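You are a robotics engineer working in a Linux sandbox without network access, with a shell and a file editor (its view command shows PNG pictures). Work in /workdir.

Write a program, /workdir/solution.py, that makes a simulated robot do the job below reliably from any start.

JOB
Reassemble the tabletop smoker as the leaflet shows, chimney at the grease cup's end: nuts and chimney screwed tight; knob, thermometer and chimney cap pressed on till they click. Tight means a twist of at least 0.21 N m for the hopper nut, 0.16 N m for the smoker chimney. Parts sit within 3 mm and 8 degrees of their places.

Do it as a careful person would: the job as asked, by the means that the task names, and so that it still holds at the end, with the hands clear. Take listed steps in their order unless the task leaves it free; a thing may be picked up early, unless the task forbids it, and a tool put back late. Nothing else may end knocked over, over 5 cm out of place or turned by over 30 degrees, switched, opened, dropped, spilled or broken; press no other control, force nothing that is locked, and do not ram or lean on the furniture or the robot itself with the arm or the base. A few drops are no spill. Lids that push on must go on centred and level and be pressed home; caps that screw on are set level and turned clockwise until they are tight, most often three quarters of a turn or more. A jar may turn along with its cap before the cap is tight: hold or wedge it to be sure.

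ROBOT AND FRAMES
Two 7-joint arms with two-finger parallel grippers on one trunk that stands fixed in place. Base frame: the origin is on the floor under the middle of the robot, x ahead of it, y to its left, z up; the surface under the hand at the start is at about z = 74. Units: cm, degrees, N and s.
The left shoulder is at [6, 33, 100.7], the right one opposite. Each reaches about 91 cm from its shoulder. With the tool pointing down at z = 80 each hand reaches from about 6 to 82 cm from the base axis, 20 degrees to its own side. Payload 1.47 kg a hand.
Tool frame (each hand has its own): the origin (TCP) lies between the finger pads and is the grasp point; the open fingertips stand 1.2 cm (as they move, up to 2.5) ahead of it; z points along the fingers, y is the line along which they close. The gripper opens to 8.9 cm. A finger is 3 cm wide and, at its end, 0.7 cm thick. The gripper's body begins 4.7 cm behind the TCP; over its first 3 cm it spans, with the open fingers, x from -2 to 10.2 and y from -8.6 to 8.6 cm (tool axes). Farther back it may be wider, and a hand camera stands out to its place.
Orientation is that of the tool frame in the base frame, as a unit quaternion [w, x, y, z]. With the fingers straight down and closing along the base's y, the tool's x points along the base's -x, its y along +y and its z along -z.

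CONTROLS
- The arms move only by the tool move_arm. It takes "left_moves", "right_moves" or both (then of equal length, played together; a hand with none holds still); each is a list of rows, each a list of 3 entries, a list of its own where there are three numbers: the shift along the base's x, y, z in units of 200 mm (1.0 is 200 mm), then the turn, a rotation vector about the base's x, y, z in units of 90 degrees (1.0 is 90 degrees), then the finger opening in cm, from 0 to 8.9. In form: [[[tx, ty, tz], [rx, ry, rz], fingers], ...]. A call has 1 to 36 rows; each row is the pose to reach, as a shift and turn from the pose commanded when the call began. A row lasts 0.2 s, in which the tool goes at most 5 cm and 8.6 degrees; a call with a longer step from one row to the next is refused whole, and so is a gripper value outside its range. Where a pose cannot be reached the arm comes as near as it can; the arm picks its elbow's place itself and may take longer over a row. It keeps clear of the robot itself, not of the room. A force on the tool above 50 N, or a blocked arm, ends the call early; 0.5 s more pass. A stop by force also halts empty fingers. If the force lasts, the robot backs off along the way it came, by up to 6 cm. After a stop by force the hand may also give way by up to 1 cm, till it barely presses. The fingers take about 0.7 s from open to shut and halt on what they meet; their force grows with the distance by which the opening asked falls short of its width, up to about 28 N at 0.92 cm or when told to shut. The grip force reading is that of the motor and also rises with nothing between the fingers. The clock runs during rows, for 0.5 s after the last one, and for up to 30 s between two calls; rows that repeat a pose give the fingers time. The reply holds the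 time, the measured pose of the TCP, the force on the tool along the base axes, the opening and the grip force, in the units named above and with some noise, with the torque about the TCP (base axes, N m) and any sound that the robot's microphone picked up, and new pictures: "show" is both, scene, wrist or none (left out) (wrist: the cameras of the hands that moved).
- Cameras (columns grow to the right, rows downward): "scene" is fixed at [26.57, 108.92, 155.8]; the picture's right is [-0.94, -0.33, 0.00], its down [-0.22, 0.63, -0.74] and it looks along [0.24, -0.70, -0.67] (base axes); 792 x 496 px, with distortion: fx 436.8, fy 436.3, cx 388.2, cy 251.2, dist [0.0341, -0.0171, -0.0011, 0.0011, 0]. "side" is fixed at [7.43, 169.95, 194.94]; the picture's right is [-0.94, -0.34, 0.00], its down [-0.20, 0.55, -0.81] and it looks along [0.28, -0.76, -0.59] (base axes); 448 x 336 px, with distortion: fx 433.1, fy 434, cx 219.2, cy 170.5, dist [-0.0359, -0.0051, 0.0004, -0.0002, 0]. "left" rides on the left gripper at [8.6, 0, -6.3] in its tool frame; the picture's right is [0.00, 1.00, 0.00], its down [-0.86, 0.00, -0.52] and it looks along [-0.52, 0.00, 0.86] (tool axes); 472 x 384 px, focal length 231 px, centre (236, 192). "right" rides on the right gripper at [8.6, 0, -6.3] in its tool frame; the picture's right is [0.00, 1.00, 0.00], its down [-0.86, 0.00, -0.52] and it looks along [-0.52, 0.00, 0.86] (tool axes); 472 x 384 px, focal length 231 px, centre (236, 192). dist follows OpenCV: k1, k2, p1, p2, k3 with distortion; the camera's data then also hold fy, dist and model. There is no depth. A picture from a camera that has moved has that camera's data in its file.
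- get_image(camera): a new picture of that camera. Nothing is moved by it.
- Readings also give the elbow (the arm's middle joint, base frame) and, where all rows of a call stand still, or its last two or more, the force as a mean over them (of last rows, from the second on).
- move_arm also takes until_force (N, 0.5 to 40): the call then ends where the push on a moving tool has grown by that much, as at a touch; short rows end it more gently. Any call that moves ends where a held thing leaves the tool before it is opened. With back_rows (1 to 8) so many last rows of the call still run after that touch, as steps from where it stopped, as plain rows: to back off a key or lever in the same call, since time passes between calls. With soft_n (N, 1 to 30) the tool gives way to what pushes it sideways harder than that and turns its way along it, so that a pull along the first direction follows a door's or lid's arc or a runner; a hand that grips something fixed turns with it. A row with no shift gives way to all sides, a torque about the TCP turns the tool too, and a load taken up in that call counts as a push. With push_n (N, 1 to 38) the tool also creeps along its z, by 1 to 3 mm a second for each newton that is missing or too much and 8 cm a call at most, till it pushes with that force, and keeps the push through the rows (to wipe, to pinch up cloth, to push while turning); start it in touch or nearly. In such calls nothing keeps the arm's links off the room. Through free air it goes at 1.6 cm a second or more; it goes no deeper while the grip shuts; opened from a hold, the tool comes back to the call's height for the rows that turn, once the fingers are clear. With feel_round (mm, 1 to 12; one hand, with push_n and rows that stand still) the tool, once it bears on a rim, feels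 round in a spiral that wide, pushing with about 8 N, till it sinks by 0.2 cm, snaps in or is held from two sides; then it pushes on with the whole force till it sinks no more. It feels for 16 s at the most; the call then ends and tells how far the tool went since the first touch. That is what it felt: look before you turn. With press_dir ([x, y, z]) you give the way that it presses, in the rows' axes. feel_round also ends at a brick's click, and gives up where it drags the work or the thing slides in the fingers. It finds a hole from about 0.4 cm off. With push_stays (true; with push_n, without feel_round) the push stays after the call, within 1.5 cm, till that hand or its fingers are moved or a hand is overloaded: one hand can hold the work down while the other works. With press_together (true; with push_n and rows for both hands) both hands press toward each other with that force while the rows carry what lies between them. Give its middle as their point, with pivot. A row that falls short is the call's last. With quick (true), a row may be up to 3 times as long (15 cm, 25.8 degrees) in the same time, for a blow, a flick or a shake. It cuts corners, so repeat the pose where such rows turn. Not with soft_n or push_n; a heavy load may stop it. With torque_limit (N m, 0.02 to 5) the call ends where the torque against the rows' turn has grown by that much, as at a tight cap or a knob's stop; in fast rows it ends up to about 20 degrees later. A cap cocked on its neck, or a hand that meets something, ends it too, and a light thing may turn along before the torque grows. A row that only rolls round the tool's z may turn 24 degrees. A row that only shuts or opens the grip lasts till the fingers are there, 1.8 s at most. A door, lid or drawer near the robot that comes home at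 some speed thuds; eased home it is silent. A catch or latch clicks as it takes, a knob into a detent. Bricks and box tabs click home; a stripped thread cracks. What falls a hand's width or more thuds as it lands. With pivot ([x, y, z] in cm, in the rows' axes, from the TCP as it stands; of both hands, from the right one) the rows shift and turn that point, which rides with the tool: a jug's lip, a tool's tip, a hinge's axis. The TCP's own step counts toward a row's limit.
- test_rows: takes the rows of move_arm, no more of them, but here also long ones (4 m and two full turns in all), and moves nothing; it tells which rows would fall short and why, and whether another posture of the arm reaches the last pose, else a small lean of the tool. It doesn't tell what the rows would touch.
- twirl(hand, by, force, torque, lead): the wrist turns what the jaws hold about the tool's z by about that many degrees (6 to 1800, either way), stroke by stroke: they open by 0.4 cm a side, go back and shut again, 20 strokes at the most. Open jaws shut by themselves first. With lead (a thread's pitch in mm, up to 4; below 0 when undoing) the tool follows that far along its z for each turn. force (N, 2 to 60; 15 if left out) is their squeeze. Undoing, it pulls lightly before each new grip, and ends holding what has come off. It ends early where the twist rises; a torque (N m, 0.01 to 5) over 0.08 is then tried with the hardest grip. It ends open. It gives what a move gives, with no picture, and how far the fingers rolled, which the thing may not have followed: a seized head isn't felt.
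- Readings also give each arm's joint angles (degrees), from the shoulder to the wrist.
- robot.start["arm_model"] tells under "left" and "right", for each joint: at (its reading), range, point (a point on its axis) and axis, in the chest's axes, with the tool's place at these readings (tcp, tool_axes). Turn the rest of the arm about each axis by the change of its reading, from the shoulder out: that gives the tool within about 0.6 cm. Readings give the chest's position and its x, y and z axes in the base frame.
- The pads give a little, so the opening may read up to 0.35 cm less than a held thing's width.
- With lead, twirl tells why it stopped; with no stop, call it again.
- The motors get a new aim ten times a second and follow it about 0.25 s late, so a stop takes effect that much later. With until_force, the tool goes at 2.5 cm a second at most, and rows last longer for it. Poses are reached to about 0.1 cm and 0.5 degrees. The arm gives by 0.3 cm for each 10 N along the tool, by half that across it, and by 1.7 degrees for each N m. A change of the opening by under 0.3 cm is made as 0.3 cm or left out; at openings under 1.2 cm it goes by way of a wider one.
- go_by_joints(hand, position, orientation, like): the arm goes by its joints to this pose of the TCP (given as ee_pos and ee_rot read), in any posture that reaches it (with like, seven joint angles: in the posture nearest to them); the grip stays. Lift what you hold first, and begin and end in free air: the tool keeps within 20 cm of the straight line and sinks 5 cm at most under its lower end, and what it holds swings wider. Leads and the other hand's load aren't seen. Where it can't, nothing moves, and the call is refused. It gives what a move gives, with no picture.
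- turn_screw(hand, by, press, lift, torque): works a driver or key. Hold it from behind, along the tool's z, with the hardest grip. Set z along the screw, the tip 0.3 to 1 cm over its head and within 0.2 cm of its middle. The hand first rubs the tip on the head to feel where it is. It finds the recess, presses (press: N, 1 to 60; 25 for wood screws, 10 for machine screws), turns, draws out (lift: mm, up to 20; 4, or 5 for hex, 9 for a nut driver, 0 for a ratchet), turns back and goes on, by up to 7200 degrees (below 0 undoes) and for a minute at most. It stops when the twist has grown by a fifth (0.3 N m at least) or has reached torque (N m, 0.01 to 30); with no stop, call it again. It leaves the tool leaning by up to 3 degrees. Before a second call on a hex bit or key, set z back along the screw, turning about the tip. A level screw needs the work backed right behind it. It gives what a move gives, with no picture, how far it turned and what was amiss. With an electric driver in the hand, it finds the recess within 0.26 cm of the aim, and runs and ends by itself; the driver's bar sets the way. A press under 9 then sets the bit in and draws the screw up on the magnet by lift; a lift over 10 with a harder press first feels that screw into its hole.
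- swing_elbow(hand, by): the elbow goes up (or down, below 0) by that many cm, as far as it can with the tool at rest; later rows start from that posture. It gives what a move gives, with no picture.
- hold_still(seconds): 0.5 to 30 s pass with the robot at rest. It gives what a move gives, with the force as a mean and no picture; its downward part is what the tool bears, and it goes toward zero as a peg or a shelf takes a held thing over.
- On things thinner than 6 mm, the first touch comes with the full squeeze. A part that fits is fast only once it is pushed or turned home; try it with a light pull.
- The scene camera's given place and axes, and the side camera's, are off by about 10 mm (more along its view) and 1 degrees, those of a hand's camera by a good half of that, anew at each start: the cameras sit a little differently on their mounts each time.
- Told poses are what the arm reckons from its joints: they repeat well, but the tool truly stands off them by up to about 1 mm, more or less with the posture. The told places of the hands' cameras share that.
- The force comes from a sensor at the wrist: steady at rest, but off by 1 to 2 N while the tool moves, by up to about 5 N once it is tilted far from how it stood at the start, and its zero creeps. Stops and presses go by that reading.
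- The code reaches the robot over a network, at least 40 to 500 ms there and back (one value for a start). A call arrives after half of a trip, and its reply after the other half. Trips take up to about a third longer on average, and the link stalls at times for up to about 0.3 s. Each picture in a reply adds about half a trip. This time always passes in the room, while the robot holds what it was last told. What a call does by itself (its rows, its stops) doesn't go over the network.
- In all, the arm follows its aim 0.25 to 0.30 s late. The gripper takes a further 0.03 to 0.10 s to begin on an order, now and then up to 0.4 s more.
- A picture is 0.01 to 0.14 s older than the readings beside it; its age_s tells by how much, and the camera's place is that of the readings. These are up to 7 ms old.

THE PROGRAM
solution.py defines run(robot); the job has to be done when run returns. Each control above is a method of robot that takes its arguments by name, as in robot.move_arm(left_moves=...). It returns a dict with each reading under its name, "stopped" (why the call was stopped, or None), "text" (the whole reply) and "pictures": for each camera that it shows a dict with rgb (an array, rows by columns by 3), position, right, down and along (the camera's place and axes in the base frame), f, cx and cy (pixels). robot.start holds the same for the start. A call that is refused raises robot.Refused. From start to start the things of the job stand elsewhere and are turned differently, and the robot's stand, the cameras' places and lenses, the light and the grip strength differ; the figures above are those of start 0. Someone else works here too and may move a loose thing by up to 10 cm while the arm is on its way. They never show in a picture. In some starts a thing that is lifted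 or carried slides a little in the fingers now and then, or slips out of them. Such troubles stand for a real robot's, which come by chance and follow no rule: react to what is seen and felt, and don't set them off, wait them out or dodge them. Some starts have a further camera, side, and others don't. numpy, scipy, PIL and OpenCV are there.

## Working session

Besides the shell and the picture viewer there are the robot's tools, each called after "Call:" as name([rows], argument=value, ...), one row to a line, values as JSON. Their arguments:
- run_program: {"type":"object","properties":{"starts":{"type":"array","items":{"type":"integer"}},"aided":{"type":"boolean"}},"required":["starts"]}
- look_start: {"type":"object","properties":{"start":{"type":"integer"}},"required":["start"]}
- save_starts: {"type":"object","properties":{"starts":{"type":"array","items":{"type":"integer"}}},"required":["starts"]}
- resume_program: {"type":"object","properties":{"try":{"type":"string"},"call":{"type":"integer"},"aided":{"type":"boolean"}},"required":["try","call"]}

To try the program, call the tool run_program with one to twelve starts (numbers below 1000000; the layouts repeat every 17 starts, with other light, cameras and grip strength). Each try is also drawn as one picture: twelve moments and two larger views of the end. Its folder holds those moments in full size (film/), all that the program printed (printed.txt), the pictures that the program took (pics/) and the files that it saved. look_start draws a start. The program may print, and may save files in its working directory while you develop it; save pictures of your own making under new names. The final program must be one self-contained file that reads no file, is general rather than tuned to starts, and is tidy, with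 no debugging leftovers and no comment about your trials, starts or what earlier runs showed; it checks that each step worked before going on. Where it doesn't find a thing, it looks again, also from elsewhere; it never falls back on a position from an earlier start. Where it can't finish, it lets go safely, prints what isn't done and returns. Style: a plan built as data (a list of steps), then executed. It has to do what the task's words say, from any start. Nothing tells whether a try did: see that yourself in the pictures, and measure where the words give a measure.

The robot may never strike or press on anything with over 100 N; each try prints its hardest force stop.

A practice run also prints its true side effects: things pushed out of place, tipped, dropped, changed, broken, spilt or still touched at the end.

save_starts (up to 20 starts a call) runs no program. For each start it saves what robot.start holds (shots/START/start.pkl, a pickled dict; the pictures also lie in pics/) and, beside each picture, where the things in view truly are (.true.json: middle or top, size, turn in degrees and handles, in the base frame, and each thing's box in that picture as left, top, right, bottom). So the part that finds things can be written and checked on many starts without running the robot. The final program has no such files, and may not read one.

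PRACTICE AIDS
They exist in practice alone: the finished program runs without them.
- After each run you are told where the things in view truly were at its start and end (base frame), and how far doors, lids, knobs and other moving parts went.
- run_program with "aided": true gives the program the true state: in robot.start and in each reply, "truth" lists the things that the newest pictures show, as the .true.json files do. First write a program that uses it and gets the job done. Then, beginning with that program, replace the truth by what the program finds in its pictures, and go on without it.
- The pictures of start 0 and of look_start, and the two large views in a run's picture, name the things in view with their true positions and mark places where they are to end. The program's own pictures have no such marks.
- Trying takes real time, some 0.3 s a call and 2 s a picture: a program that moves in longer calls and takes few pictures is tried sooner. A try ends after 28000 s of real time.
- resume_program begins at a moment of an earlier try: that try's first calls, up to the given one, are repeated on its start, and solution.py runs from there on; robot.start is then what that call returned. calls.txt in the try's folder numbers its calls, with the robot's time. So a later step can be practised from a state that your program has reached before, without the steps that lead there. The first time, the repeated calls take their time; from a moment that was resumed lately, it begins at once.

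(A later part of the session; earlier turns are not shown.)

```bash
cd /workdir && wc -l src/*.py && cat src/70_job.py
```

```text
   106 src/00_head.py
   124 src/10_mesh.py
   163 src/20_models.py
   159 src/30_arm.py
   366 src/40_see.py
   468 src/50_scene.py
   392 src/60_plan.py
   541 src/70_job.py
  2319 total


# ---------------------------------------------------------------- the plan
# Each step seats a part on its host. The part goes straight down from `rise` over its seat and has found its way in
# when it stops less than `slack` above it. `click` marks a press fit.

Thread = namedtuple("Thread", "pitch turns torque")
Step = namedtuple("Step", "kind host seat rise slack click thread", defaults=(0.25, False, None))
PLAN = [
    Step("knob", "smoker", at(28.3, -7.3, 7.0), 2.2, 0.6, click=True),
    Step("fan", "smoker", at(28.3, 8.2, 7.0), 2.3),
    Step("motor", "smoker", at(28.3, 0, 7.0), 2.1),
    Step("auger", "smoker", at(19.5, 0, 5.9), 3.0),
    Step("hopper", "smoker", at(19.5, 0, 7.4), 3.4),
    Step("nut", "smoker", at(19.5, 9.2, 14.45), 2.9, 1.2, thread=Thread(0.125, 6, 0.21)),
    Step("nut", "smoker", at(19.5, -9.2, 14.45), 2.9, 1.2, thread=Thread(0.125, 6, 0.21)),
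    Step("guard", "hopper", at(z=6.1), 4.0),
    Step("cover", "hopper", at(z=8.6), 1.8),
    Step("cup", "smoker", at(-16.8, 0, 2.8), 2.9),
    Step("pot", "smoker", at(z=3.0), 2.0),
    Step("plate", "pot", at(z=0.4), 4.3),
    Step("baffle", "smoker", at(z=3.0), 5.0),
    Step("pan", "smoker", at(z=9.6), 5.0),
    Step("grate", "smoker", at(6.37, 0, 11.6), 3.0),
    Step("grate", "smoker", at(-6.37, 0, 11.6), 3.0),
    Step("hood", "smoker", at(0, 0, 12.8, 180), 4.0),
    Step("thermometer", "hood", at(-8.8, 1.2, 4.2), 4.0, 2.2, click=True),
    Step("chimney", "hood", at(9.2, -1.2, 6.6), 2.5, 0.95, thread=Thread(0.18, 3, 0.16)),
    Step("cap", "chimney", at(z=7.1), 2.5, 0.9, click=True),
]

# Where the left arm's camera looks from: x, y, z, roll and pitch. The right arm's views mirror them.
FIRST_VIEWS = [(38, 62, 107, 130, 5), (40, 38, 107, 160, 20), (42, 12, 107, 90, 5),
               (60, 2, 109, 145, -8), (63, 18, 107, 230, -5), (72, 16, 107, 170, -22),
               (72, 36, 107, 190, -15), (66, 60, 107, 200, -15), (53, 46, 107, 185, 0)]
TOUCHES = [0.18 * heading(a) for a in range(0, 360, 90)] + [0.35 * heading(a) for a in range(45, 405, 45)]
SLIDES = np.arange(0, 1.6, 0.3)
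ATTEMPTS = 7


class Hands:
    """The two arms at work over the table: moving, looking, taking and putting."""

    def __init__(self, robot):
        self.scene = Scene()
        self.arms = [Arm(robot, side) for side in ("left", "right")]

    # ---- moving and looking

    def fly(self, arm, goal, opening=None):
        """Bring the hand to a pose, or as near above it as there is room, with the other arm out of the way."""
        for other in self.arms:
            if not other.parked and (other is not arm or arm.tangled and not arm.load):
                self.park(other)
        self.travel(arm, goal, opening)

    def park(self, arm):
        self.travel(arm, frame([32, arm.sign * 58, 104], tool_axes(180 + arm.sign * 20)))
        if arm.tangled:
            arm.straighten()
        arm.parked = True

    def travel(self, arm, goal, opening=None):
        step, angle = (2.8, 6.0) if arm.load else (6.0, 14.0)
        relief, opening = Relief(self.scene.blockers()), arm.opening if opening is None or arm.load else opening
        if opening > arm.opening:
            depth = relief.depths(arm.pose[None], hand_points(opening))[Relief.NEAR, 0] + 0.5
            if depth > 0:
                arm.rise(depth)
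        for attempt in range(3):
            path = flight(arm, goal, max(opening, arm.gap) if arm.load else opening, self.scene, step, angle)
            arrived = arm.move(path, opening, step=1.5 * step, angle=1.2 * angle, quick=not arm.load)
            self.check_load(arm)
            if arm.reply["stopped"]:
                raise Trouble(f"the {arm.side} hand was {arm.reply['stopped']}")
            arm.raise_elbow()
            if arrived:
                return
            LOG.note("SHORTFALL", arm.side, (path[-1][:3, 3] - arm.pose[:3, 3]).round(1), turn_between(arm.pose, path[-1]).round(), arm.joints)
            if attempt == 1 and not arm.load:
                arm.rise(6)
                arm.straighten()
        arm.misses.append(goal)
        raise Trouble(f"the {arm.side} arm does not reach that far")

    def check_load(self, arm):
        thing = arm.load
        if thing and arm.gap - arm.opening < min(0.5, thing.pinch.width / 2):
            thing.pose = arm.pose @ thing.hold
            thing.pose[2, 3] = self.scene.level
            thing.holder, thing.lost, arm.load = None, True, None
            raise Trouble(f"the {thing.kind} slipped out of the fingers")

    def look(self, arm):
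        arm.stay(2, show="wrist")
        self.check_load(arm)
        return View(arm)

    def approach(self, arm, hover):
        """Go to a pose by way of one that has the camera above it; gives the pictures from both."""
        aside = unit(hover[:3, 0] * [1, 1, 0])
        self.fly(arm, arm.within_reach(shifted(hover, 3 * UP - 6 * aside)), WIDE)
        first = self.look(arm)
        self.fly(arm, hover)
        return [first, self.look(arm)]

    def bring(self, arm, hover):
        """Carry the load to a pose and see how it lies in the fingers; gives the picture."""
        self.fly(arm, hover)
        self.come_down(arm, hover)
        return self.follow_slide(arm)

    def come_down(self, arm, *tools, opening=None):
        """Go straight down to a pose, and on to further ones, through what should be free air; tells whether it was."""
        above = shifted(tools[0], max(arm.pose[2, 3] - tools[0][2, 3], 0) * UP)
        if opening is not None or not close_to(arm.pose, above, 0.3, 2):
            arm.move([above], opening, step=1.0, angle=4, rest=3)
            self.check_load(arm)
        if not close_to(arm.pose, arm.aim, 0.15, 1):
            LOG.note("SYNC", (arm.pose - arm.aim)[:3, 3].round(2), turn_between(arm.aim, arm.pose).round(1))
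            arm.aim = arm.pose
        if len(tools) > 1 or not close_to(arm.pose, tools[0], 0.1, 1):
            arm.move(tools, step=0.45, until_force=7)
            self.check_load(arm)
        return close_to(arm.pose, tools[-1], 0.35, 4)

    def look_at(self, point, views):
        """Add a picture of a point from above, from another side than in the given ones."""
        arm, tool = viewpoint(self.arms, self.scene.airspace(), point, views)
        if tool is not None:
            with contextlib.suppress(Trouble):
                self.fly(arm, tool, WIDE)
                views.append(self.look(arm))

    def look_over(self, views, low, high, count):
        """Add pictures of the places, within the bounds, that the given pictures show worst."""
        tried, enough = [], len(views) + count
        while len(views) < enough and len(tried) < 4 * count:
            tried.append(self.scene.blind_spot(views, low, high, tried))
            self.look_at(tried[-1], views)

    def survey(self):
        """Calibrate the cameras and find the smoker and its parts."""
        scene, views = self.scene, []
        for arm in self.arms:
            for x, y, z, roll, pitch in FIRST_VIEWS:
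                with contextlib.suppress(Trouble):
                    self.fly(arm, arm.within_reach(camera_at(x, arm.sign * y, z, arm.sign * roll, pitch)))
                    views.append(self.look(arm))
            own = [view for view in views if view.arm is arm]
            arm.mount = mount_from_features(own)
            for view in own:
                view.update()
            arm.wood = wood_tone(own)
        for looks in (5, 5, 0):
            if scene.survey(views) or not looks:
                break
            self.look_over(views, scene.table.min(0), scene.table.max(0), looks)
        scene.adjust(views, self.arms)
        for thing in scene.things:
            thing.views = views
        LOG.keep("survey", self, None, views)

    def relocate(self, thing):
        """Find a lost thing: round about its last place, then all over the table."""
        views, table, last = [], self.scene.table, thing.middle
        close, near = ((last[:2] - reach, last[:2] + reach) for reach in thing.solid.radius + np.array([9, 20]))
        whole = table.min(0) - 4, table.max(0) + 4
        for bounds, looks, least in ((close, 3, 0.42), (near, 4, 0.33), (whole, 10, 0.33), (near, 3, 0.23)):
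            self.look_over(views, *bounds, looks)
            LOG.keep("relocate", self, thing, views)
            if bounds is close:
                self.scene.review(views, last, 6 + thing.solid.radius)
            if self.scene.find_again(thing, views, *bounds, least):
                return
        raise Trouble(f"the {thing.kind} is not to be found")

    # ---- taking and putting

    def take(self, thing, move):
        """Grip a thing and lift it, unless it lies so far from where it was that the move has to be planned anew."""
        arm, width, planned = move.arm, move.pinch.width, thing.plain_pose @ move.grip
        LOG.note("take", thing.kind, arm.side, "tilt %.0f cost %.1f" % (length(lean_of(planned)), move.cost))
        views = self.approach(arm, shifted(planned, HOVER * UP))
        LOG.keep("take", self, thing, views)
        thing.lost = True
        if not self.scene.refine(thing, views):
            raise Trouble(f"the {thing.kind} is not where it was")
        tool = thing.plain_pose @ move.grip
        if not close_to(tool, planned, 1.0, 8):
            thing.lost = False
            return
        thing.shunned.append(move.grip)
        if not self.come_down(arm, withdrawn(tool), tool, opening=move.opening):
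            raise Trouble(f"the fingers met something on their way down to the {thing.kind}")
        arm.stay(1, width - SQUEEZE)
        view = self.look(arm)
        LOG.note("gap %.2f of %.2f" % (arm.gap, width), "force", arm.force)
        if not max(width - 0.3, width / 2) < arm.gap < width + 0.3:
            arm.stay(2, move.opening)
            raise Trouble(f"the fingers did not close on the {thing.kind}")
        thing.lost, thing.askew, thing.holder, arm.load = False, False, arm, thing
        thing.pinch, thing.spin, thing.grip = move.pinch, inverse(thing.plain_pose) @ thing.pose, move.grip
        thing.seen, thing.slid, thing.views = self.in_hand(view, thing.hold)[0], False, []
        LOG.keep("grip", self, thing, [view])
        lifted = arm.rise(2.0, step=0.4, until_force=15)
        self.check_load(arm)
        if not lifted:
            self.let_go(arm)
            thing.askew = True
            raise Trouble(f"the {thing.kind} is caught on something")
        thing.shunned.pop()

    def in_hand(self, view, hold, slide=0.0):
        """The held thing's pose in the tool's frame, fitted from that much lower, and how well the picture shows it.
        A large thing may also swing in the fingers."""
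        thing, pose, closing = view.arm.load, shifted(view.tool @ hold, -slide * UP), view.tool[:3, 1]
        level = unit(np.cross(closing, UP))
        swing = (5, 6, 0.3) if thing.kind == "hood" else (0, 3 * (thing.solid.radius > 4.5), 0)
        lever = pose[:3, 3] - carry(pose @ inverse(thing.spin), thing.pinch.centre)
        freedom = spread((0.06, 0.03, 0.1), swing, np.array([level, closing, np.cross(level, closing)]).T, lever)
        for _ in range(2):
            pose, edges = fit(thing.solid, pose, [view], freedom, self.scene.blockers())
        return inverse(view.tool) @ pose, edges

    def follow_slide(self, arm):
        """Look at the load, and allow for a slide or a swing in the fingers that shows clearly; gives the picture."""
        thing, view = arm.load, self.look(arm)
        holds, edges = zip(*(self.in_hand(view, thing.seen, slide) for slide in SLIDES))
        best = (np.array(edges) - 0.1 * (SLIDES > 0) - 0.03 * SLIDES).argmax()
        change, centre = holds[best] @ inverse(thing.seen), carry(inverse(thing.grip), thing.pinch.centre)
        shift, swing = carry(change, centre) - centre, turn_vector(change[:3, :3])
        LOG.note("SLIDE", thing.kind, best, shift.round(2), swing.round(1), np.round(edges, 2) if max(edges) > edges[0] + 0.05 else "%.2f" % edges[0])
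        slid = length(shift) > 0.25
        change = frame(centre + shift * slid, turn(swing * (length(swing) > 2))) @ frame(-centre)
        thing.grip, thing.seen, thing.slid = thing.grip @ inverse(change), change @ thing.seen, thing.slid or slid
        return view

    def lower(self, arm, tool):
        """Go down to a pose, and a little beyond, until the load bears on something."""
        last = -0.7 - arm.load.slid
        heights = np.arange(arm.pose[2, 3] - tool[2, 3], last, -0.14)
        arm.move([shifted(tool, height * UP) for height in [*heights, last]], until_force=4)
        self.check_load(arm)

    def let_go(self, arm):
        thing = arm.load
        thing.pose, thing.holder, arm.load = arm.pose @ thing.hold, None, None
        arm.stay(2, arm.gap + LET_GO_BY)
        arm.move([withdrawn(arm.aim)], step=0.8)

    def set_down(self, thing, spot):
        """Put the held thing on the table."""
        arm = thing.holder
        self.bring(arm, shifted(spot @ thing.grip, 2.5 * UP))
        self.come_down(arm, shifted(spot @ thing.grip, 2 * UP))
        self.lower(arm, spot @ thing.grip)
        LOG.note("DOWN", thing.kind, "short %.2f" % (arm.pose - spot @ thing.grip)[2, 3], "tilt %.0f" % length(lean_of(arm.pose)), spot[:2, 3], "part tilt %.0f" % tilt_of(spot))
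        self.let_go(arm)
        if tilt_of(spot) > 3:
            rest = resting(thing.solid, spot) if tilt_of(spot) > 70 else at(yaw=yaw_of(spot))
            spot, thing.fallen = at(*carry(spot, thing.solid.middle)[:2], self.scene.level) @ rest, True
        thing.pose = spot @ thing.spin

    def push_out(self, thing, arm, tool, shift):
        """Push a thing along with the shut fingertips."""
        LOG.note("SWEEP", thing.kind, arm.side, tool[:3, 3], shift, "tilt %.0f" % length(lean_of(tool)))
        self.fly(arm, shifted(tool, HOVER * UP), 0)
        if self.come_down(arm, tool):
            arm.move([shifted(tool, shift)], step=0.45, until_force=10)
            thing.pose = shifted(thing.pose, arm.pose[:3, 3] - tool[:3, 3])
            arm.move([shifted(arm.pose, -0.5 * unit(shift))])
        arm.rise(HOVER, step=1.0)

    def free_hands(self):
        """Put down whatever is held, on a free spot if one can be reached, and lift the hands clear."""
        for arm in self.arms:
            move = arm.load and Router(self.scene, self.arms, arm.load).aside()
            if move and np.isfinite(move.cost):
                with contextlib.suppress(Trouble):
                    self.set_down(arm.load, move.goal)
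            if arm.load:
                arm.load.lost = True
                arm.rise(-25, step=0.3, until_force=4)
                self.let_go(arm)
            if arm.gap > arm.opening + 0.3:
                arm.stay(2, arm.gap + LET_GO_BY)
            if not arm.parked and arm.pose[2, 3] < TABLE + 32:
                arm.rise(HOVER, step=1.0)


class Job(Hands):
    """The steps of the assembly."""

    def assign(self):
        """The smoker, and a part for each step of the plan; a part that was not seen starts out as lost."""
        spare, parts = list(self.scene.things), []
        for kind in ["smoker"] + [step.kind for step in PLAN]:
            found = [thing for thing in spare if thing.kind == kind]
            if found:
                spare.remove(found[0])
            elif kind == "smoker":
                raise Trouble("the smoker is not to be found")
            else:
                found = [Thing(kind, at(*self.scene.table.mean(0), TABLE))]
                found[0].lost = True
                self.scene.things += found
            parts.append(found[0])
        return parts[1:]

    def persist(self, action):
        """Try an action until it works."""
        for arm in self.arms:
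            arm.misses = []
        for attempts_left in range(ATTEMPTS)[::-1]:
            try:
                return action()
            except Exception as trouble:
                LOG.note("TROUBLE", trouble)
                if not attempts_left:
                    raise
                print(f"Trying again: {trouble}.")
                self.free_hands()

    def deliver(self, thing, choose):
        """Move a part as `choose` picks it from a router, until it is in the hand with a move that can be made."""
        for _ in range(5):
            if thing.lost:
                self.relocate(thing)
            if thing.seated:
                return None
            move = choose(Router(self.scene, self.arms, thing))
            if np.isinf(move.cost):
                self.make_room(thing)
            elif thing.holder:
                return move
            else:
                self.take(thing, move)
        raise Trouble(f"no arm gets a hold of the {thing.kind}")

    def make_room(self, thing):
        """Move a loose part that keeps the fingers from this one, or else push this one out; then look at it again."""
        if thing.holder:
            raise Trouble(f"the {thing.kind} cannot be taken on with this grip")
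        loose = [other for other in self.scene.standing(thing) if other.kind in GRIPS and not other.seated]
        for other in sorted(loose, key=lambda other: length(other.middle - thing.middle) - other.solid.radius)[:3]:
            without = Scene()
            without.things = self.scene.standing(other)
            if np.isfinite(Router(without, self.arms, thing).taking.min()) and np.isfinite(Router(self.scene, self.arms, other).aside().cost):
                if np.isinf(Router(self.scene, self.arms, thing).taking.min()):
                    return self.bring_forward(other)
        cost, *push = Router(self.scene, self.arms, thing).sweep()
        if thing.fallen and np.isfinite(cost):
            self.push_out(thing, *push)
        thing.lost = True

    def clear_way(self, parts):
        """Bring forward the parts that the growing smoker would put out of reach."""
        future, poses = Scene(), {"smoker": self.scene.all("smoker")[0].pose}
        future.things, hemmed_in = list(self.scene.things), []
        for step, thing in zip(PLAN, parts):
            later = 0 if thing.lost else Router(future, self.arms, thing).taking.min()
            if later > 7 and Router(self.scene, self.arms, thing).taking.min() + 2 < later:
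                hemmed_in.append(thing)
            poses[step.kind] = poses[step.host] @ step.seat
            future.things[future.things.index(thing)] = Thing(step.kind, poses[step.kind])
        LOG.note("HEMMED", [t.kind for t in hemmed_in])
        return hemmed_in

    def bring_forward(self, thing):
        self.set_down(thing, self.deliver(thing, Router.aside).goal)

    def install(self, step, thing):
        host = self.scene.all(step.host)[0]
        period = 20 if step.kind in ROUND else RESTS[step.kind][0][1]
        for _ in range(6):
            goals = [host.pose @ step.seat @ at(yaw=angle) for angle in range(0, 360, period)]
            move = self.deliver(thing, lambda router: router.route(goals, step.rise))
            if move is None:
                break
            if any(move.goal is goal for goal in goals):
                self.seat(thing, step, host, inverse(host.pose) @ move.goal)
            else:
                self.set_down(thing, move.goal)
        else:
            raise Trouble(f"the {step.kind} does not get to its place")
        seat = host.pose @ step.seat
        if step.click:
            self.press(thing, seat)
        if step.thread:
            self.screw(thing, seat, step.thread)
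        thing.pose[2, 3] = seat[2, 3]

    def seat(self, thing, step, host, place):
        """Put the held part in its place on the host, and see that it lies there."""
        arm, fastened = thing.holder, step.click or step.thread
        thing.bound_for = None if fastened else host.pose @ place @ thing.spin
        for other in self.arms:
            other.clicked = False
        for _ in range(2):
            view = self.bring(arm, shifted(host.pose @ place @ thing.grip, step.rise * UP))
            LOG.keep("seat", self, thing, [view], host)
            self.scene.refit_host(host, [view], self.scene.blockers(host) + [(thing.solid, view.tool @ thing.hold)])
            self.come_down(arm, shifted(host.pose @ place @ thing.grip, step.rise * UP))
            if self.settle(thing, host.pose @ place, step.slack):
                break
            arm.rise(step.rise, step=0.6)
        else:
            thing.shunned.append(thing.grip)
            raise Trouble(f"the {thing.kind} does not go into its place")
        self.let_go(arm)
        thing.seated, thing.seatings = True, thing.seatings + 1
        if not fastened:
            self.inspect(thing, arm, host, place @ thing.spin)

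    def settle(self, thing, seat, slack):
        """Lower the load to its seat and feel for the way in where it bears on a rim; tells whether it went in."""
        arm = thing.holder

        def short():
            return (arm.pose @ inverse(thing.grip))[2, 3] - seat[2, 3]

        def is_in():
            return short() < slack + 0.25 * thing.slid

        def touch(offset):
            tool = shifted(seat @ thing.grip, offset)
            arm.move([shifted(arm.aim, 0.3 * UP), shifted(tool, (short() + 0.3) * UP)], rest=1)
            self.lower(arm, tool)
            LOG.note("TOUCH", offset[:2].round(2), "%.2f" % short())
            return is_in()

        def look_again():
            LOG.keep("touch", self, thing, [self.follow_slide(arm)])

        def touch_about():
            any(map(touch, TOUCHES))

        def feel_round():
            if not touch(0 * UP):
                arm.stay(2, push_n=8, feel_round=3.5, press_dir=[0, 0, -1])
                self.check_load(arm)

        self.lower(arm, seat @ thing.grip)
        LOG.note("SEAT", thing.kind, "short %.2f" % short(), arm.force)
        for search in (look_again, *((feel_round, touch_about) if thing.kind in ROUND else (touch_about, feel_round))):
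            if not is_in():
                search()
                LOG.note("SEARCH", thing.kind, search.__name__, "short %.2f" % short(), ((arm.pose @ inverse(thing.grip))[:2, 3] - seat[:2, 3]).round(2))
        return is_in()

    def inspect(self, thing, arm, host, place):
        """Look whether a part that has been let go lies true in its seat; if it is not seen there, it counts as lost."""
        thing.views = views = self.approach(arm, shifted(arm.pose, (HOVER - 2.5) * UP))
        for in_doubt in (False, True):
            if in_doubt:
                self.look_at(thing.middle, views)
            self.scene.refit_host(host, views, self.scene.blockers(host))
            thing.pose = thing.bound_for = host.pose @ place
            LOG.keep("check", self, thing, views, host)
            guess = self.scene.in_seat(thing, views)
            thing.pose = guess.pose
            thing.seated = guess.score > 0.38 and thing.centred
            if thing.seated:
                return
        thing.lost = guess.score <= 0.38

    def press(self, thing, seat):
        """Press a part home with the shut fingertips until it clicks."""
        arm, tool = Router(self.scene, self.arms, thing).poke()
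        for force in (30, 36, 40):
            if any(other.clicked for other in self.arms):
                return
            self.fly(arm, shifted(tool, 2 * UP), 0)
            self.come_down(arm, shifted(tool, 0.6 * UP))
            arm.move([shifted(tool, (seat[2, 3] - thing.pose[2, 3] - 1.7) * UP)], step=0.12, until_force=force)
            LOG.note("PRESS", thing.kind, force, arm.clicked, "%.2f" % (arm.pose[2, 3] - tool[2, 3] + thing.pose[2, 3] - seat[2, 3]))
            arm.move([shifted(tool, 2 * UP)], step=1.0)
        if not arm.clicked:
            thing.seated, thing.askew = False, True
            raise Trouble(f"the {thing.kind} does not click")

    def screw(self, thing, seat, thread):
        """Turn a part clockwise, stroke by stroke, until it is tight."""
        arm, start, span = Router(self.scene, self.arms, thing).stroke()
        width, axis, margins = GRIPS[thing.kind][0].width, thing.pose[:3, 3].copy(), [0.02, 0.04, 0.06]
        LOG.note("SCREW", thing.kind, arm.side, "span", span, "tilt %.0f" % length(lean_of(start)), "high %.2f" % (axis[2] - seat[2, 3]))

        def grip(angle, sink=0.0):
            return shifted(turned_about(start, axis, -angle), thing.pose[:3, 3] - axis - sink * UP)

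        self.fly(arm, shifted(start, 3 * UP), width + OPEN_BY)
        if not self.come_down(arm, start, opening=width + LET_GO_BY):
            raise Trouble(f"the fingers met something on their way down to the {thing.kind}")
        arm.stay(3)
        idle_force, idle_torque, angle = arm.force, arm.torque, 0.0
        for count in range(int(600 * thread.turns / span) + 4):
            back = [grip(a) for a in np.linspace(angle, 0, 2 + int(angle / 22))]
            arm.move(back, width + LET_GO_BY, width - SQUEEZE, angle=24, rest=2, quick=True)
            if abs(arm.gap - width) > 0.3:
                arm.stay(2, width + LET_GO_BY)
                thing.seated, thing.lost = False, True
                raise Trouble(f"the fingers did not close on the {thing.kind}")
            first_roll, angles = arm.roll, np.linspace(0, span, 1 + int(np.ceil(span / 12)))[1:]
            free = arm.move([grip(a, 0.03 + thread.pitch * a / 360) for a in angles], angle=24, quick=True, torque_limit=0.14)
            LOG.note("STROKE", count, free, "%.0f" % (first_roll - arm.roll), (arm.force - idle_force).round(1), "%.2f" % (arm.torque - idle_torque)[2], "z %.2f" % (thing.pose[2, 3] - seat[2, 3]), (thing.pose[:2, 3] - axis[:2]).round(2))
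            thing.pose[:2, 3] += np.clip(0.007 * (arm.force - idle_force)[:2], -0.04, 0.04)
            most = 0.0
            for _ in range(0 if free else int(min(span + 8 - first_roll + arm.roll, 42) / 3)):
                arm.move([turned_about(arm.aim, thing.pose[:3, 3], -3)], rest=2)
                lever = (arm.pose[:3, 3] - thing.pose[:3, 3]) / 100
                most = max(most, (arm.torque - idle_torque + np.cross(lever, arm.force - idle_force))[2])
                LOG.note("CREEP", "%.2f" % (arm.torque - idle_torque + np.cross(lever, arm.force - idle_force))[2])
                if most > thread.torque + margins[-1]:
                    arm.stay(2, width + LET_GO_BY)
                    arm.rise(2.5, step=0.8)
                    return
            if most > thread.torque / 2 and len(margins) > 1:
                margins.pop()
            angle = first_roll - arm.roll
            thing.pose[2, 3] = max(thing.pose[2, 3] - thread.pitch * angle / 360, seat[2, 3])
        arm.stay(2, width + LET_GO_BY)
        raise Trouble(f"the {thing.kind} does not get tight")


def run(robot):
    job, done = Job(robot), 0
    try:
        job.survey()
        parts = job.assign()
        for thing in job.clear_way(parts):
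            job.persist(lambda: job.bring_forward(thing))
        for step, thing in zip(PLAN, parts):
            job.persist(lambda: job.install(step, thing))
            done += 1
        print("The smoker is assembled.")
    except Exception as trouble:
        print(f"Stopped: {trouble}. Not fitted: {', '.join(step.kind for step in PLAN[done:])}.")
    for action in (job.free_hands, *[lambda arm=arm: job.park(arm) for arm in job.arms]):
            action()
```

```bash
cd /workdir && cat src/00_head.py src/30_arm.py
```

```text
"""Reassemble the tabletop smoker with two arms and their wrist cameras.

Lengths are in cm, angles in degrees, poses are 4 x 4 matrices in the base frame.
"""
import contextlib
import itertools
from collections import namedtuple

import cv2
import numpy as np
from scipy.optimize import least_squares
from scipy.spatial.transform import Rotation

UP = np.array([0.0, 0.0, 1.0])
TABLE = 74.0


class Trouble(Exception):
    """A step did not come out as it should."""


# ---------------------------------------------------------------- poses

def turn(vector):
    """Rotation matrix of a rotation vector."""
    return cv2.Rodrigues(np.radians(np.asarray(vector, float)))[0]


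def turn_vector(matrix):
    return Rotation.from_matrix(matrix).as_rotvec(degrees=True)


def frame(position, axes=None):
    matrix = np.eye(4)
    matrix[:3, 3] = position
    if axes is not None:
        matrix[:3, :3] = axes
    return matrix


def at(x=0.0, y=0.0, z=0.0, yaw=0.0):
    return frame([x, y, z], turn([0, 0, yaw]))


def inverse(pose):
    return frame(-pose[:3, :3].T @ pose[:3, 3], pose[:3, :3].T)


def carry(pose, points):
    return np.asarray(points, float) @ pose[:3, :3].T + pose[:3, 3]


def shifted(pose, shift):
    return frame(pose[:3, 3] + shift, pose[:3, :3])


def nudged(pose, change):
    """The pose shifted by change[:3] and turned about its origin by change[3:]."""
    return frame(pose[:3, 3] + change[:3], turn(change[3:]) @ pose[:3, :3])


def turned_about(pose, point, angle):
    """The pose turned about the upright line through a point."""
    return at(*point, yaw=angle) @ at(*-point) @ pose


def turn_between(first, second):
    return turn_vector(second[:3, :3] @ first[:3, :3].T)


def close_to(first, second, distance, angle):
    return length(first[:3, 3] - second[:3, 3]) < distance and length(turn_between(first, second)) < angle


def bearing(vectors):
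    return np.degrees(np.arctan2(vectors[..., 1], vectors[..., 0]))


def yaw_of(pose):
    return bearing(pose[:3, 0])


def tilt_of(pose):
    return float(np.degrees(np.arccos(np.clip(pose[2, 2], -1, 1))))


def heading(angle):
    return np.array([np.cos(np.radians(angle)), np.sin(np.radians(angle)), 0.0])


def wrap(angle, period=360.0):
    return (angle + period / 2) % period - period / 2


def length(vector):
    return float(np.linalg.norm(vector))


def ramp(values, low, high):
    return np.clip((values - low) / (high - low), 0, 1)


def unit(vectors):
    return vectors / (np.linalg.norm(vectors, axis=-1, keepdims=True) + 1e-12)




# ---------------------------------------------------------------- arms

FINGERS_DOWN = np.diag([-1.0, 1.0, -1.0])
CAMERA = frame([8.6, 0, -6.3], np.array([[0, 1, 0], [-0.855, 0, -0.5185], [-0.5185, 0, 0.855]]).T)
CAMERA_PITCH = 31.2
WIDE = 8.9
WRIST_BACK, WRIST_ASIDE = 24.7, 7.6
UPPER_ARM, FOREARM = 29.7, 35.2
NEAREST, FARTHEST = 19.0, 64.3


def tool_axes(roll, tilt=0.0):
    """The camera side faces away from the bearing `roll`; with a tilt the fingers point toward that bearing."""
    return turn([0, 0, roll]) @ turn([0, -tilt, 0]) @ FINGERS_DOWN


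def roll_of(tools):
    """A tool's orientation is this roll about the vertical, followed by a lean."""
    across, along = tools[..., :3, 0], tools[..., :3, 2]
    return bearing(-across - along * across[..., 2:] / (1.000001 - along[..., 2:]))


def lean_of(tool):
    axis = np.cross(-UP, tool[:3, 2])
    return unit(axis) * np.degrees(np.arctan2(length(axis), -tool[2, 2]))


class Arm:
    """One arm: knows what it reaches and turns lists of poses into rows."""

    def __init__(self, robot, side):
        self.robot, self.side = robot, side
        self.sign = 1 if side == "left" else -1
        self.shoulder = np.array(robot.start["chest position"]) + robot.start["arm_model"][side]["point"][0]
        self.opening, self.load, self.parked, self.clicked = WIDE, None, False, False
        self.mount, self.wood, self.misses = np.eye(4), None, []
        self.read(robot.start)

    def read(self, reply):
        def reading(name):
            return np.array(reply[f"{self.side}_{name}"], float)

        self.reply = reply
        self.pose = frame(reading("ee_pos"), Rotation.from_quat(np.roll(reading("ee_rot"), -1)).as_matrix())
        self.aim = self.pose
        self.gap, self.joints, self.elbow = float(reading("opening")), reading("joint angles"), reading("elbow")
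        self.force = reading("mean force" if f"{self.side}_mean force" in reply else "wrist_force")
        self.torque = reading("wrist_torque")
        self.clicked |= "snap" in reply["text"] or "click" in reply["text"]
        near = self.middle_roll(self.pose) + self.sign * self.joints[6]
        self.roll = near + wrap(roll_of(self.pose) - near)
        self.tangled = np.abs(self.joints[[2, 4]]).max() > 110

    def middle_roll(self, tools):
        """The roll at which the last joint is in the middle of its range; the elbow swings out across the chest."""
        azimuth = bearing(tools[..., :3, 3] - self.shoulder)
        return azimuth + 180 + self.sign * 45 * ramp(-self.sign * azimuth, 35, 65)

    def roll_for(self, tool):
        middle = self.middle_roll(tool)
        return middle + wrap(roll_of(tool) - middle)

    def wrist(self, tools):
        return tools[..., :3, 3] - WRIST_BACK * tools[..., :3, 2]

    def spans(self, tools):
        """How far the arm is stretched at these poses, and the level distance of the wrist from the shoulder."""
        along, wrist = tools[..., :3, 2], self.wrist(tools) - self.shoulder
        inward = unit(along * (wrist * along).sum(-1, keepdims=True) - wrist)
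        return np.linalg.norm(wrist + WRIST_ASIDE * inward, axis=-1), np.linalg.norm(wrist[..., :2], axis=-1)

    def forearm(self, tools):
        """Points along the forearm at these poses, with the elbow a little lower than the arm holds it."""
        stretch, share = self.spans(tools)[0][:, None, None], np.linspace(0, 0.6, 14)[:, None]
        bend = np.sqrt(np.maximum(UPPER_ARM ** 2 - ((UPPER_ARM ** 2 - FOREARM ** 2 + stretch ** 2) / (2 * stretch)) ** 2, 0))
        return self.wrist(tools)[:, None] * (1 - share) + self.shoulder * share + 0.75 * bend * ramp(share, 0.15, 0.6) * UP

    def strain(self, tools):
        """How awkward these poses are for the arm, more so near those that it has missed; infinite if out of reach."""
        (stretch, near), wrist = self.spans(tools), self.wrist(tools)
        twist = np.abs(wrap(roll_of(tools) - self.middle_roll(tools)))
        across = ramp(-self.sign * bearing(tools[..., :3, 3] - self.shoulder), 45, 70)
        cost = 2 * ramp(stretch, 58, FARTHEST) + 2 * ramp(near, 25, NEAREST) + 4 * across
        cost += (twist / 120) ** 4 + twist / 400 + 3 * ramp(twist, 148, 158)
        cost += sum(8 * ramp(np.linalg.norm(wrist - self.wrist(miss), axis=-1), 18, 8) for miss in self.misses)
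        off_trunk = np.linalg.norm(wrist[..., :2], axis=-1) > 15
        off_other = np.linalg.norm(wrist - self.shoulder * [1, -1, 1], axis=-1) > 28
        within = (stretch < FARTHEST) & (near > NEAREST) & (twist < 168) & (tools[..., 2, 2] < -0.4)
        return np.where(within & off_trunk & off_other, cost, np.inf)

    def within_reach(self, tool):
        """The pose, moved toward or away from the shoulder as far as the arm needs it."""
        outward = heading(bearing(self.wrist(tool) - self.shoulder))
        for _ in range(4):
            stretch, near = self.spans(tool)
            tool = shifted(tool, outward * (max(NEAREST - near, 0) - max(stretch - FARTHEST, 0)))
        return tool

    def between(self, poses, step, angle):
        """Closely spaced (pose, unwrapped roll) pairs from the commanded pose through the given ones."""
        last, last_roll, path = self.aim, self.roll + wrap(roll_of(self.aim) - self.roll), []
        for pose in poses:
            lean0, lean1, change = lean_of(last), lean_of(pose), wrap(roll_of(pose) - last_roll)
            roll = last_roll + change if abs(change) < 25 else self.roll_for(pose)
            swing = np.hypot(length(lean1 - lean0), roll - last_roll)
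            count = int(max(1, np.ceil(length(pose[:3, 3] - last[:3, 3]) / step), np.ceil(swing / angle)))
            for t in np.arange(1, count + 1) / count:
                now = last_roll + t * (roll - last_roll)
                axes = turn(lean0 + t * (lean1 - lean0)) @ tool_axes(now)
                path.append((frame(last[:3, 3] + t * (pose[:3, 3] - last[:3, 3]), axes), now))
            last, last_roll = pose, roll
        return path

    def play(self, rows, **options):
        """One call with a row for each (pose, opening); tells whether the hand got to the last one."""
        moves = [[((pose[:3, 3] - self.aim[:3, 3]) / 20).tolist(), (turn_between(self.aim, pose) / 90).tolist(),
                  float(np.clip(opening, 0, WIDE))] for pose, opening in rows]
        self.parked, self.opening, last = False, moves[-1][2], rows[-1][0]
        self.read(self.robot.move_arm(**{self.side + "_moves": moves}, **options))
        arrived = not self.reply["stopped"] and close_to(self.pose, last, 1.2, 6)
        if arrived and not options.keys() & {"push_n", "show"}:
            self.aim = last
        elif "row's line" in self.reply["text"]:
            self.aim = shifted(last, (self.pose[2, 3] - last[2, 3]) * UP)
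        return arrived

    def move(self, poses, opening=None, closing=None, step=4.5, angle=7.5, rest=0, **options):
        """Go through the poses; tells whether the hand got to the last one. `closing` sets the fingers there."""
        path = self.between(poses, step, angle)
        rows = [(*place, self.opening if opening is None else opening) for place in path + path[-1:] * rest]
        if closing is not None:
            rows.append((*path[-1], closing))
        while rows:
            count = max(1, sum(np.cumprod([abs(roll - self.roll) < 175 for _, roll, _ in rows[:36]])))
            now, rows = rows[:count], rows[count:]
            if not self.play([(pose, fingers) for pose, _, fingers in now], **options):
                return False
        return True

    def stay(self, rows, opening=None, **options):
        return self.move([self.aim], opening, rest=rows - 1, **options)

    def rise(self, height, **options):
        return self.move([shifted(self.aim, height * UP)], **options)

    def raise_elbow(self):
        """Bring an elbow that has swung aside back over the line from the shoulder to the wrist."""
        if abs((self.elbow - self.shoulder) @ heading(bearing(self.wrist(self.pose) - self.shoulder) + 90)) > 9:
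            self.read(self.robot.swing_elbow(hand=self.side, by=25))

    def straighten(self):
        """Take the plainest posture for the present pose."""
        azimuth, twist = bearing(self.wrist(self.pose) - self.shoulder), self.roll_for(self.pose) - self.middle_roll(self.pose)
        like = [-self.sign * azimuth, 0, 0, self.joints[3], 0, 60, self.sign * twist]
        with contextlib.suppress(self.robot.Refused):
            self.read(self.robot.go_by_joints(hand=self.side, position=self.reply[self.side + "_ee_pos"],
                                              orientation=self.reply[self.side + "_ee_rot"], like=list(map(float, like))))
```

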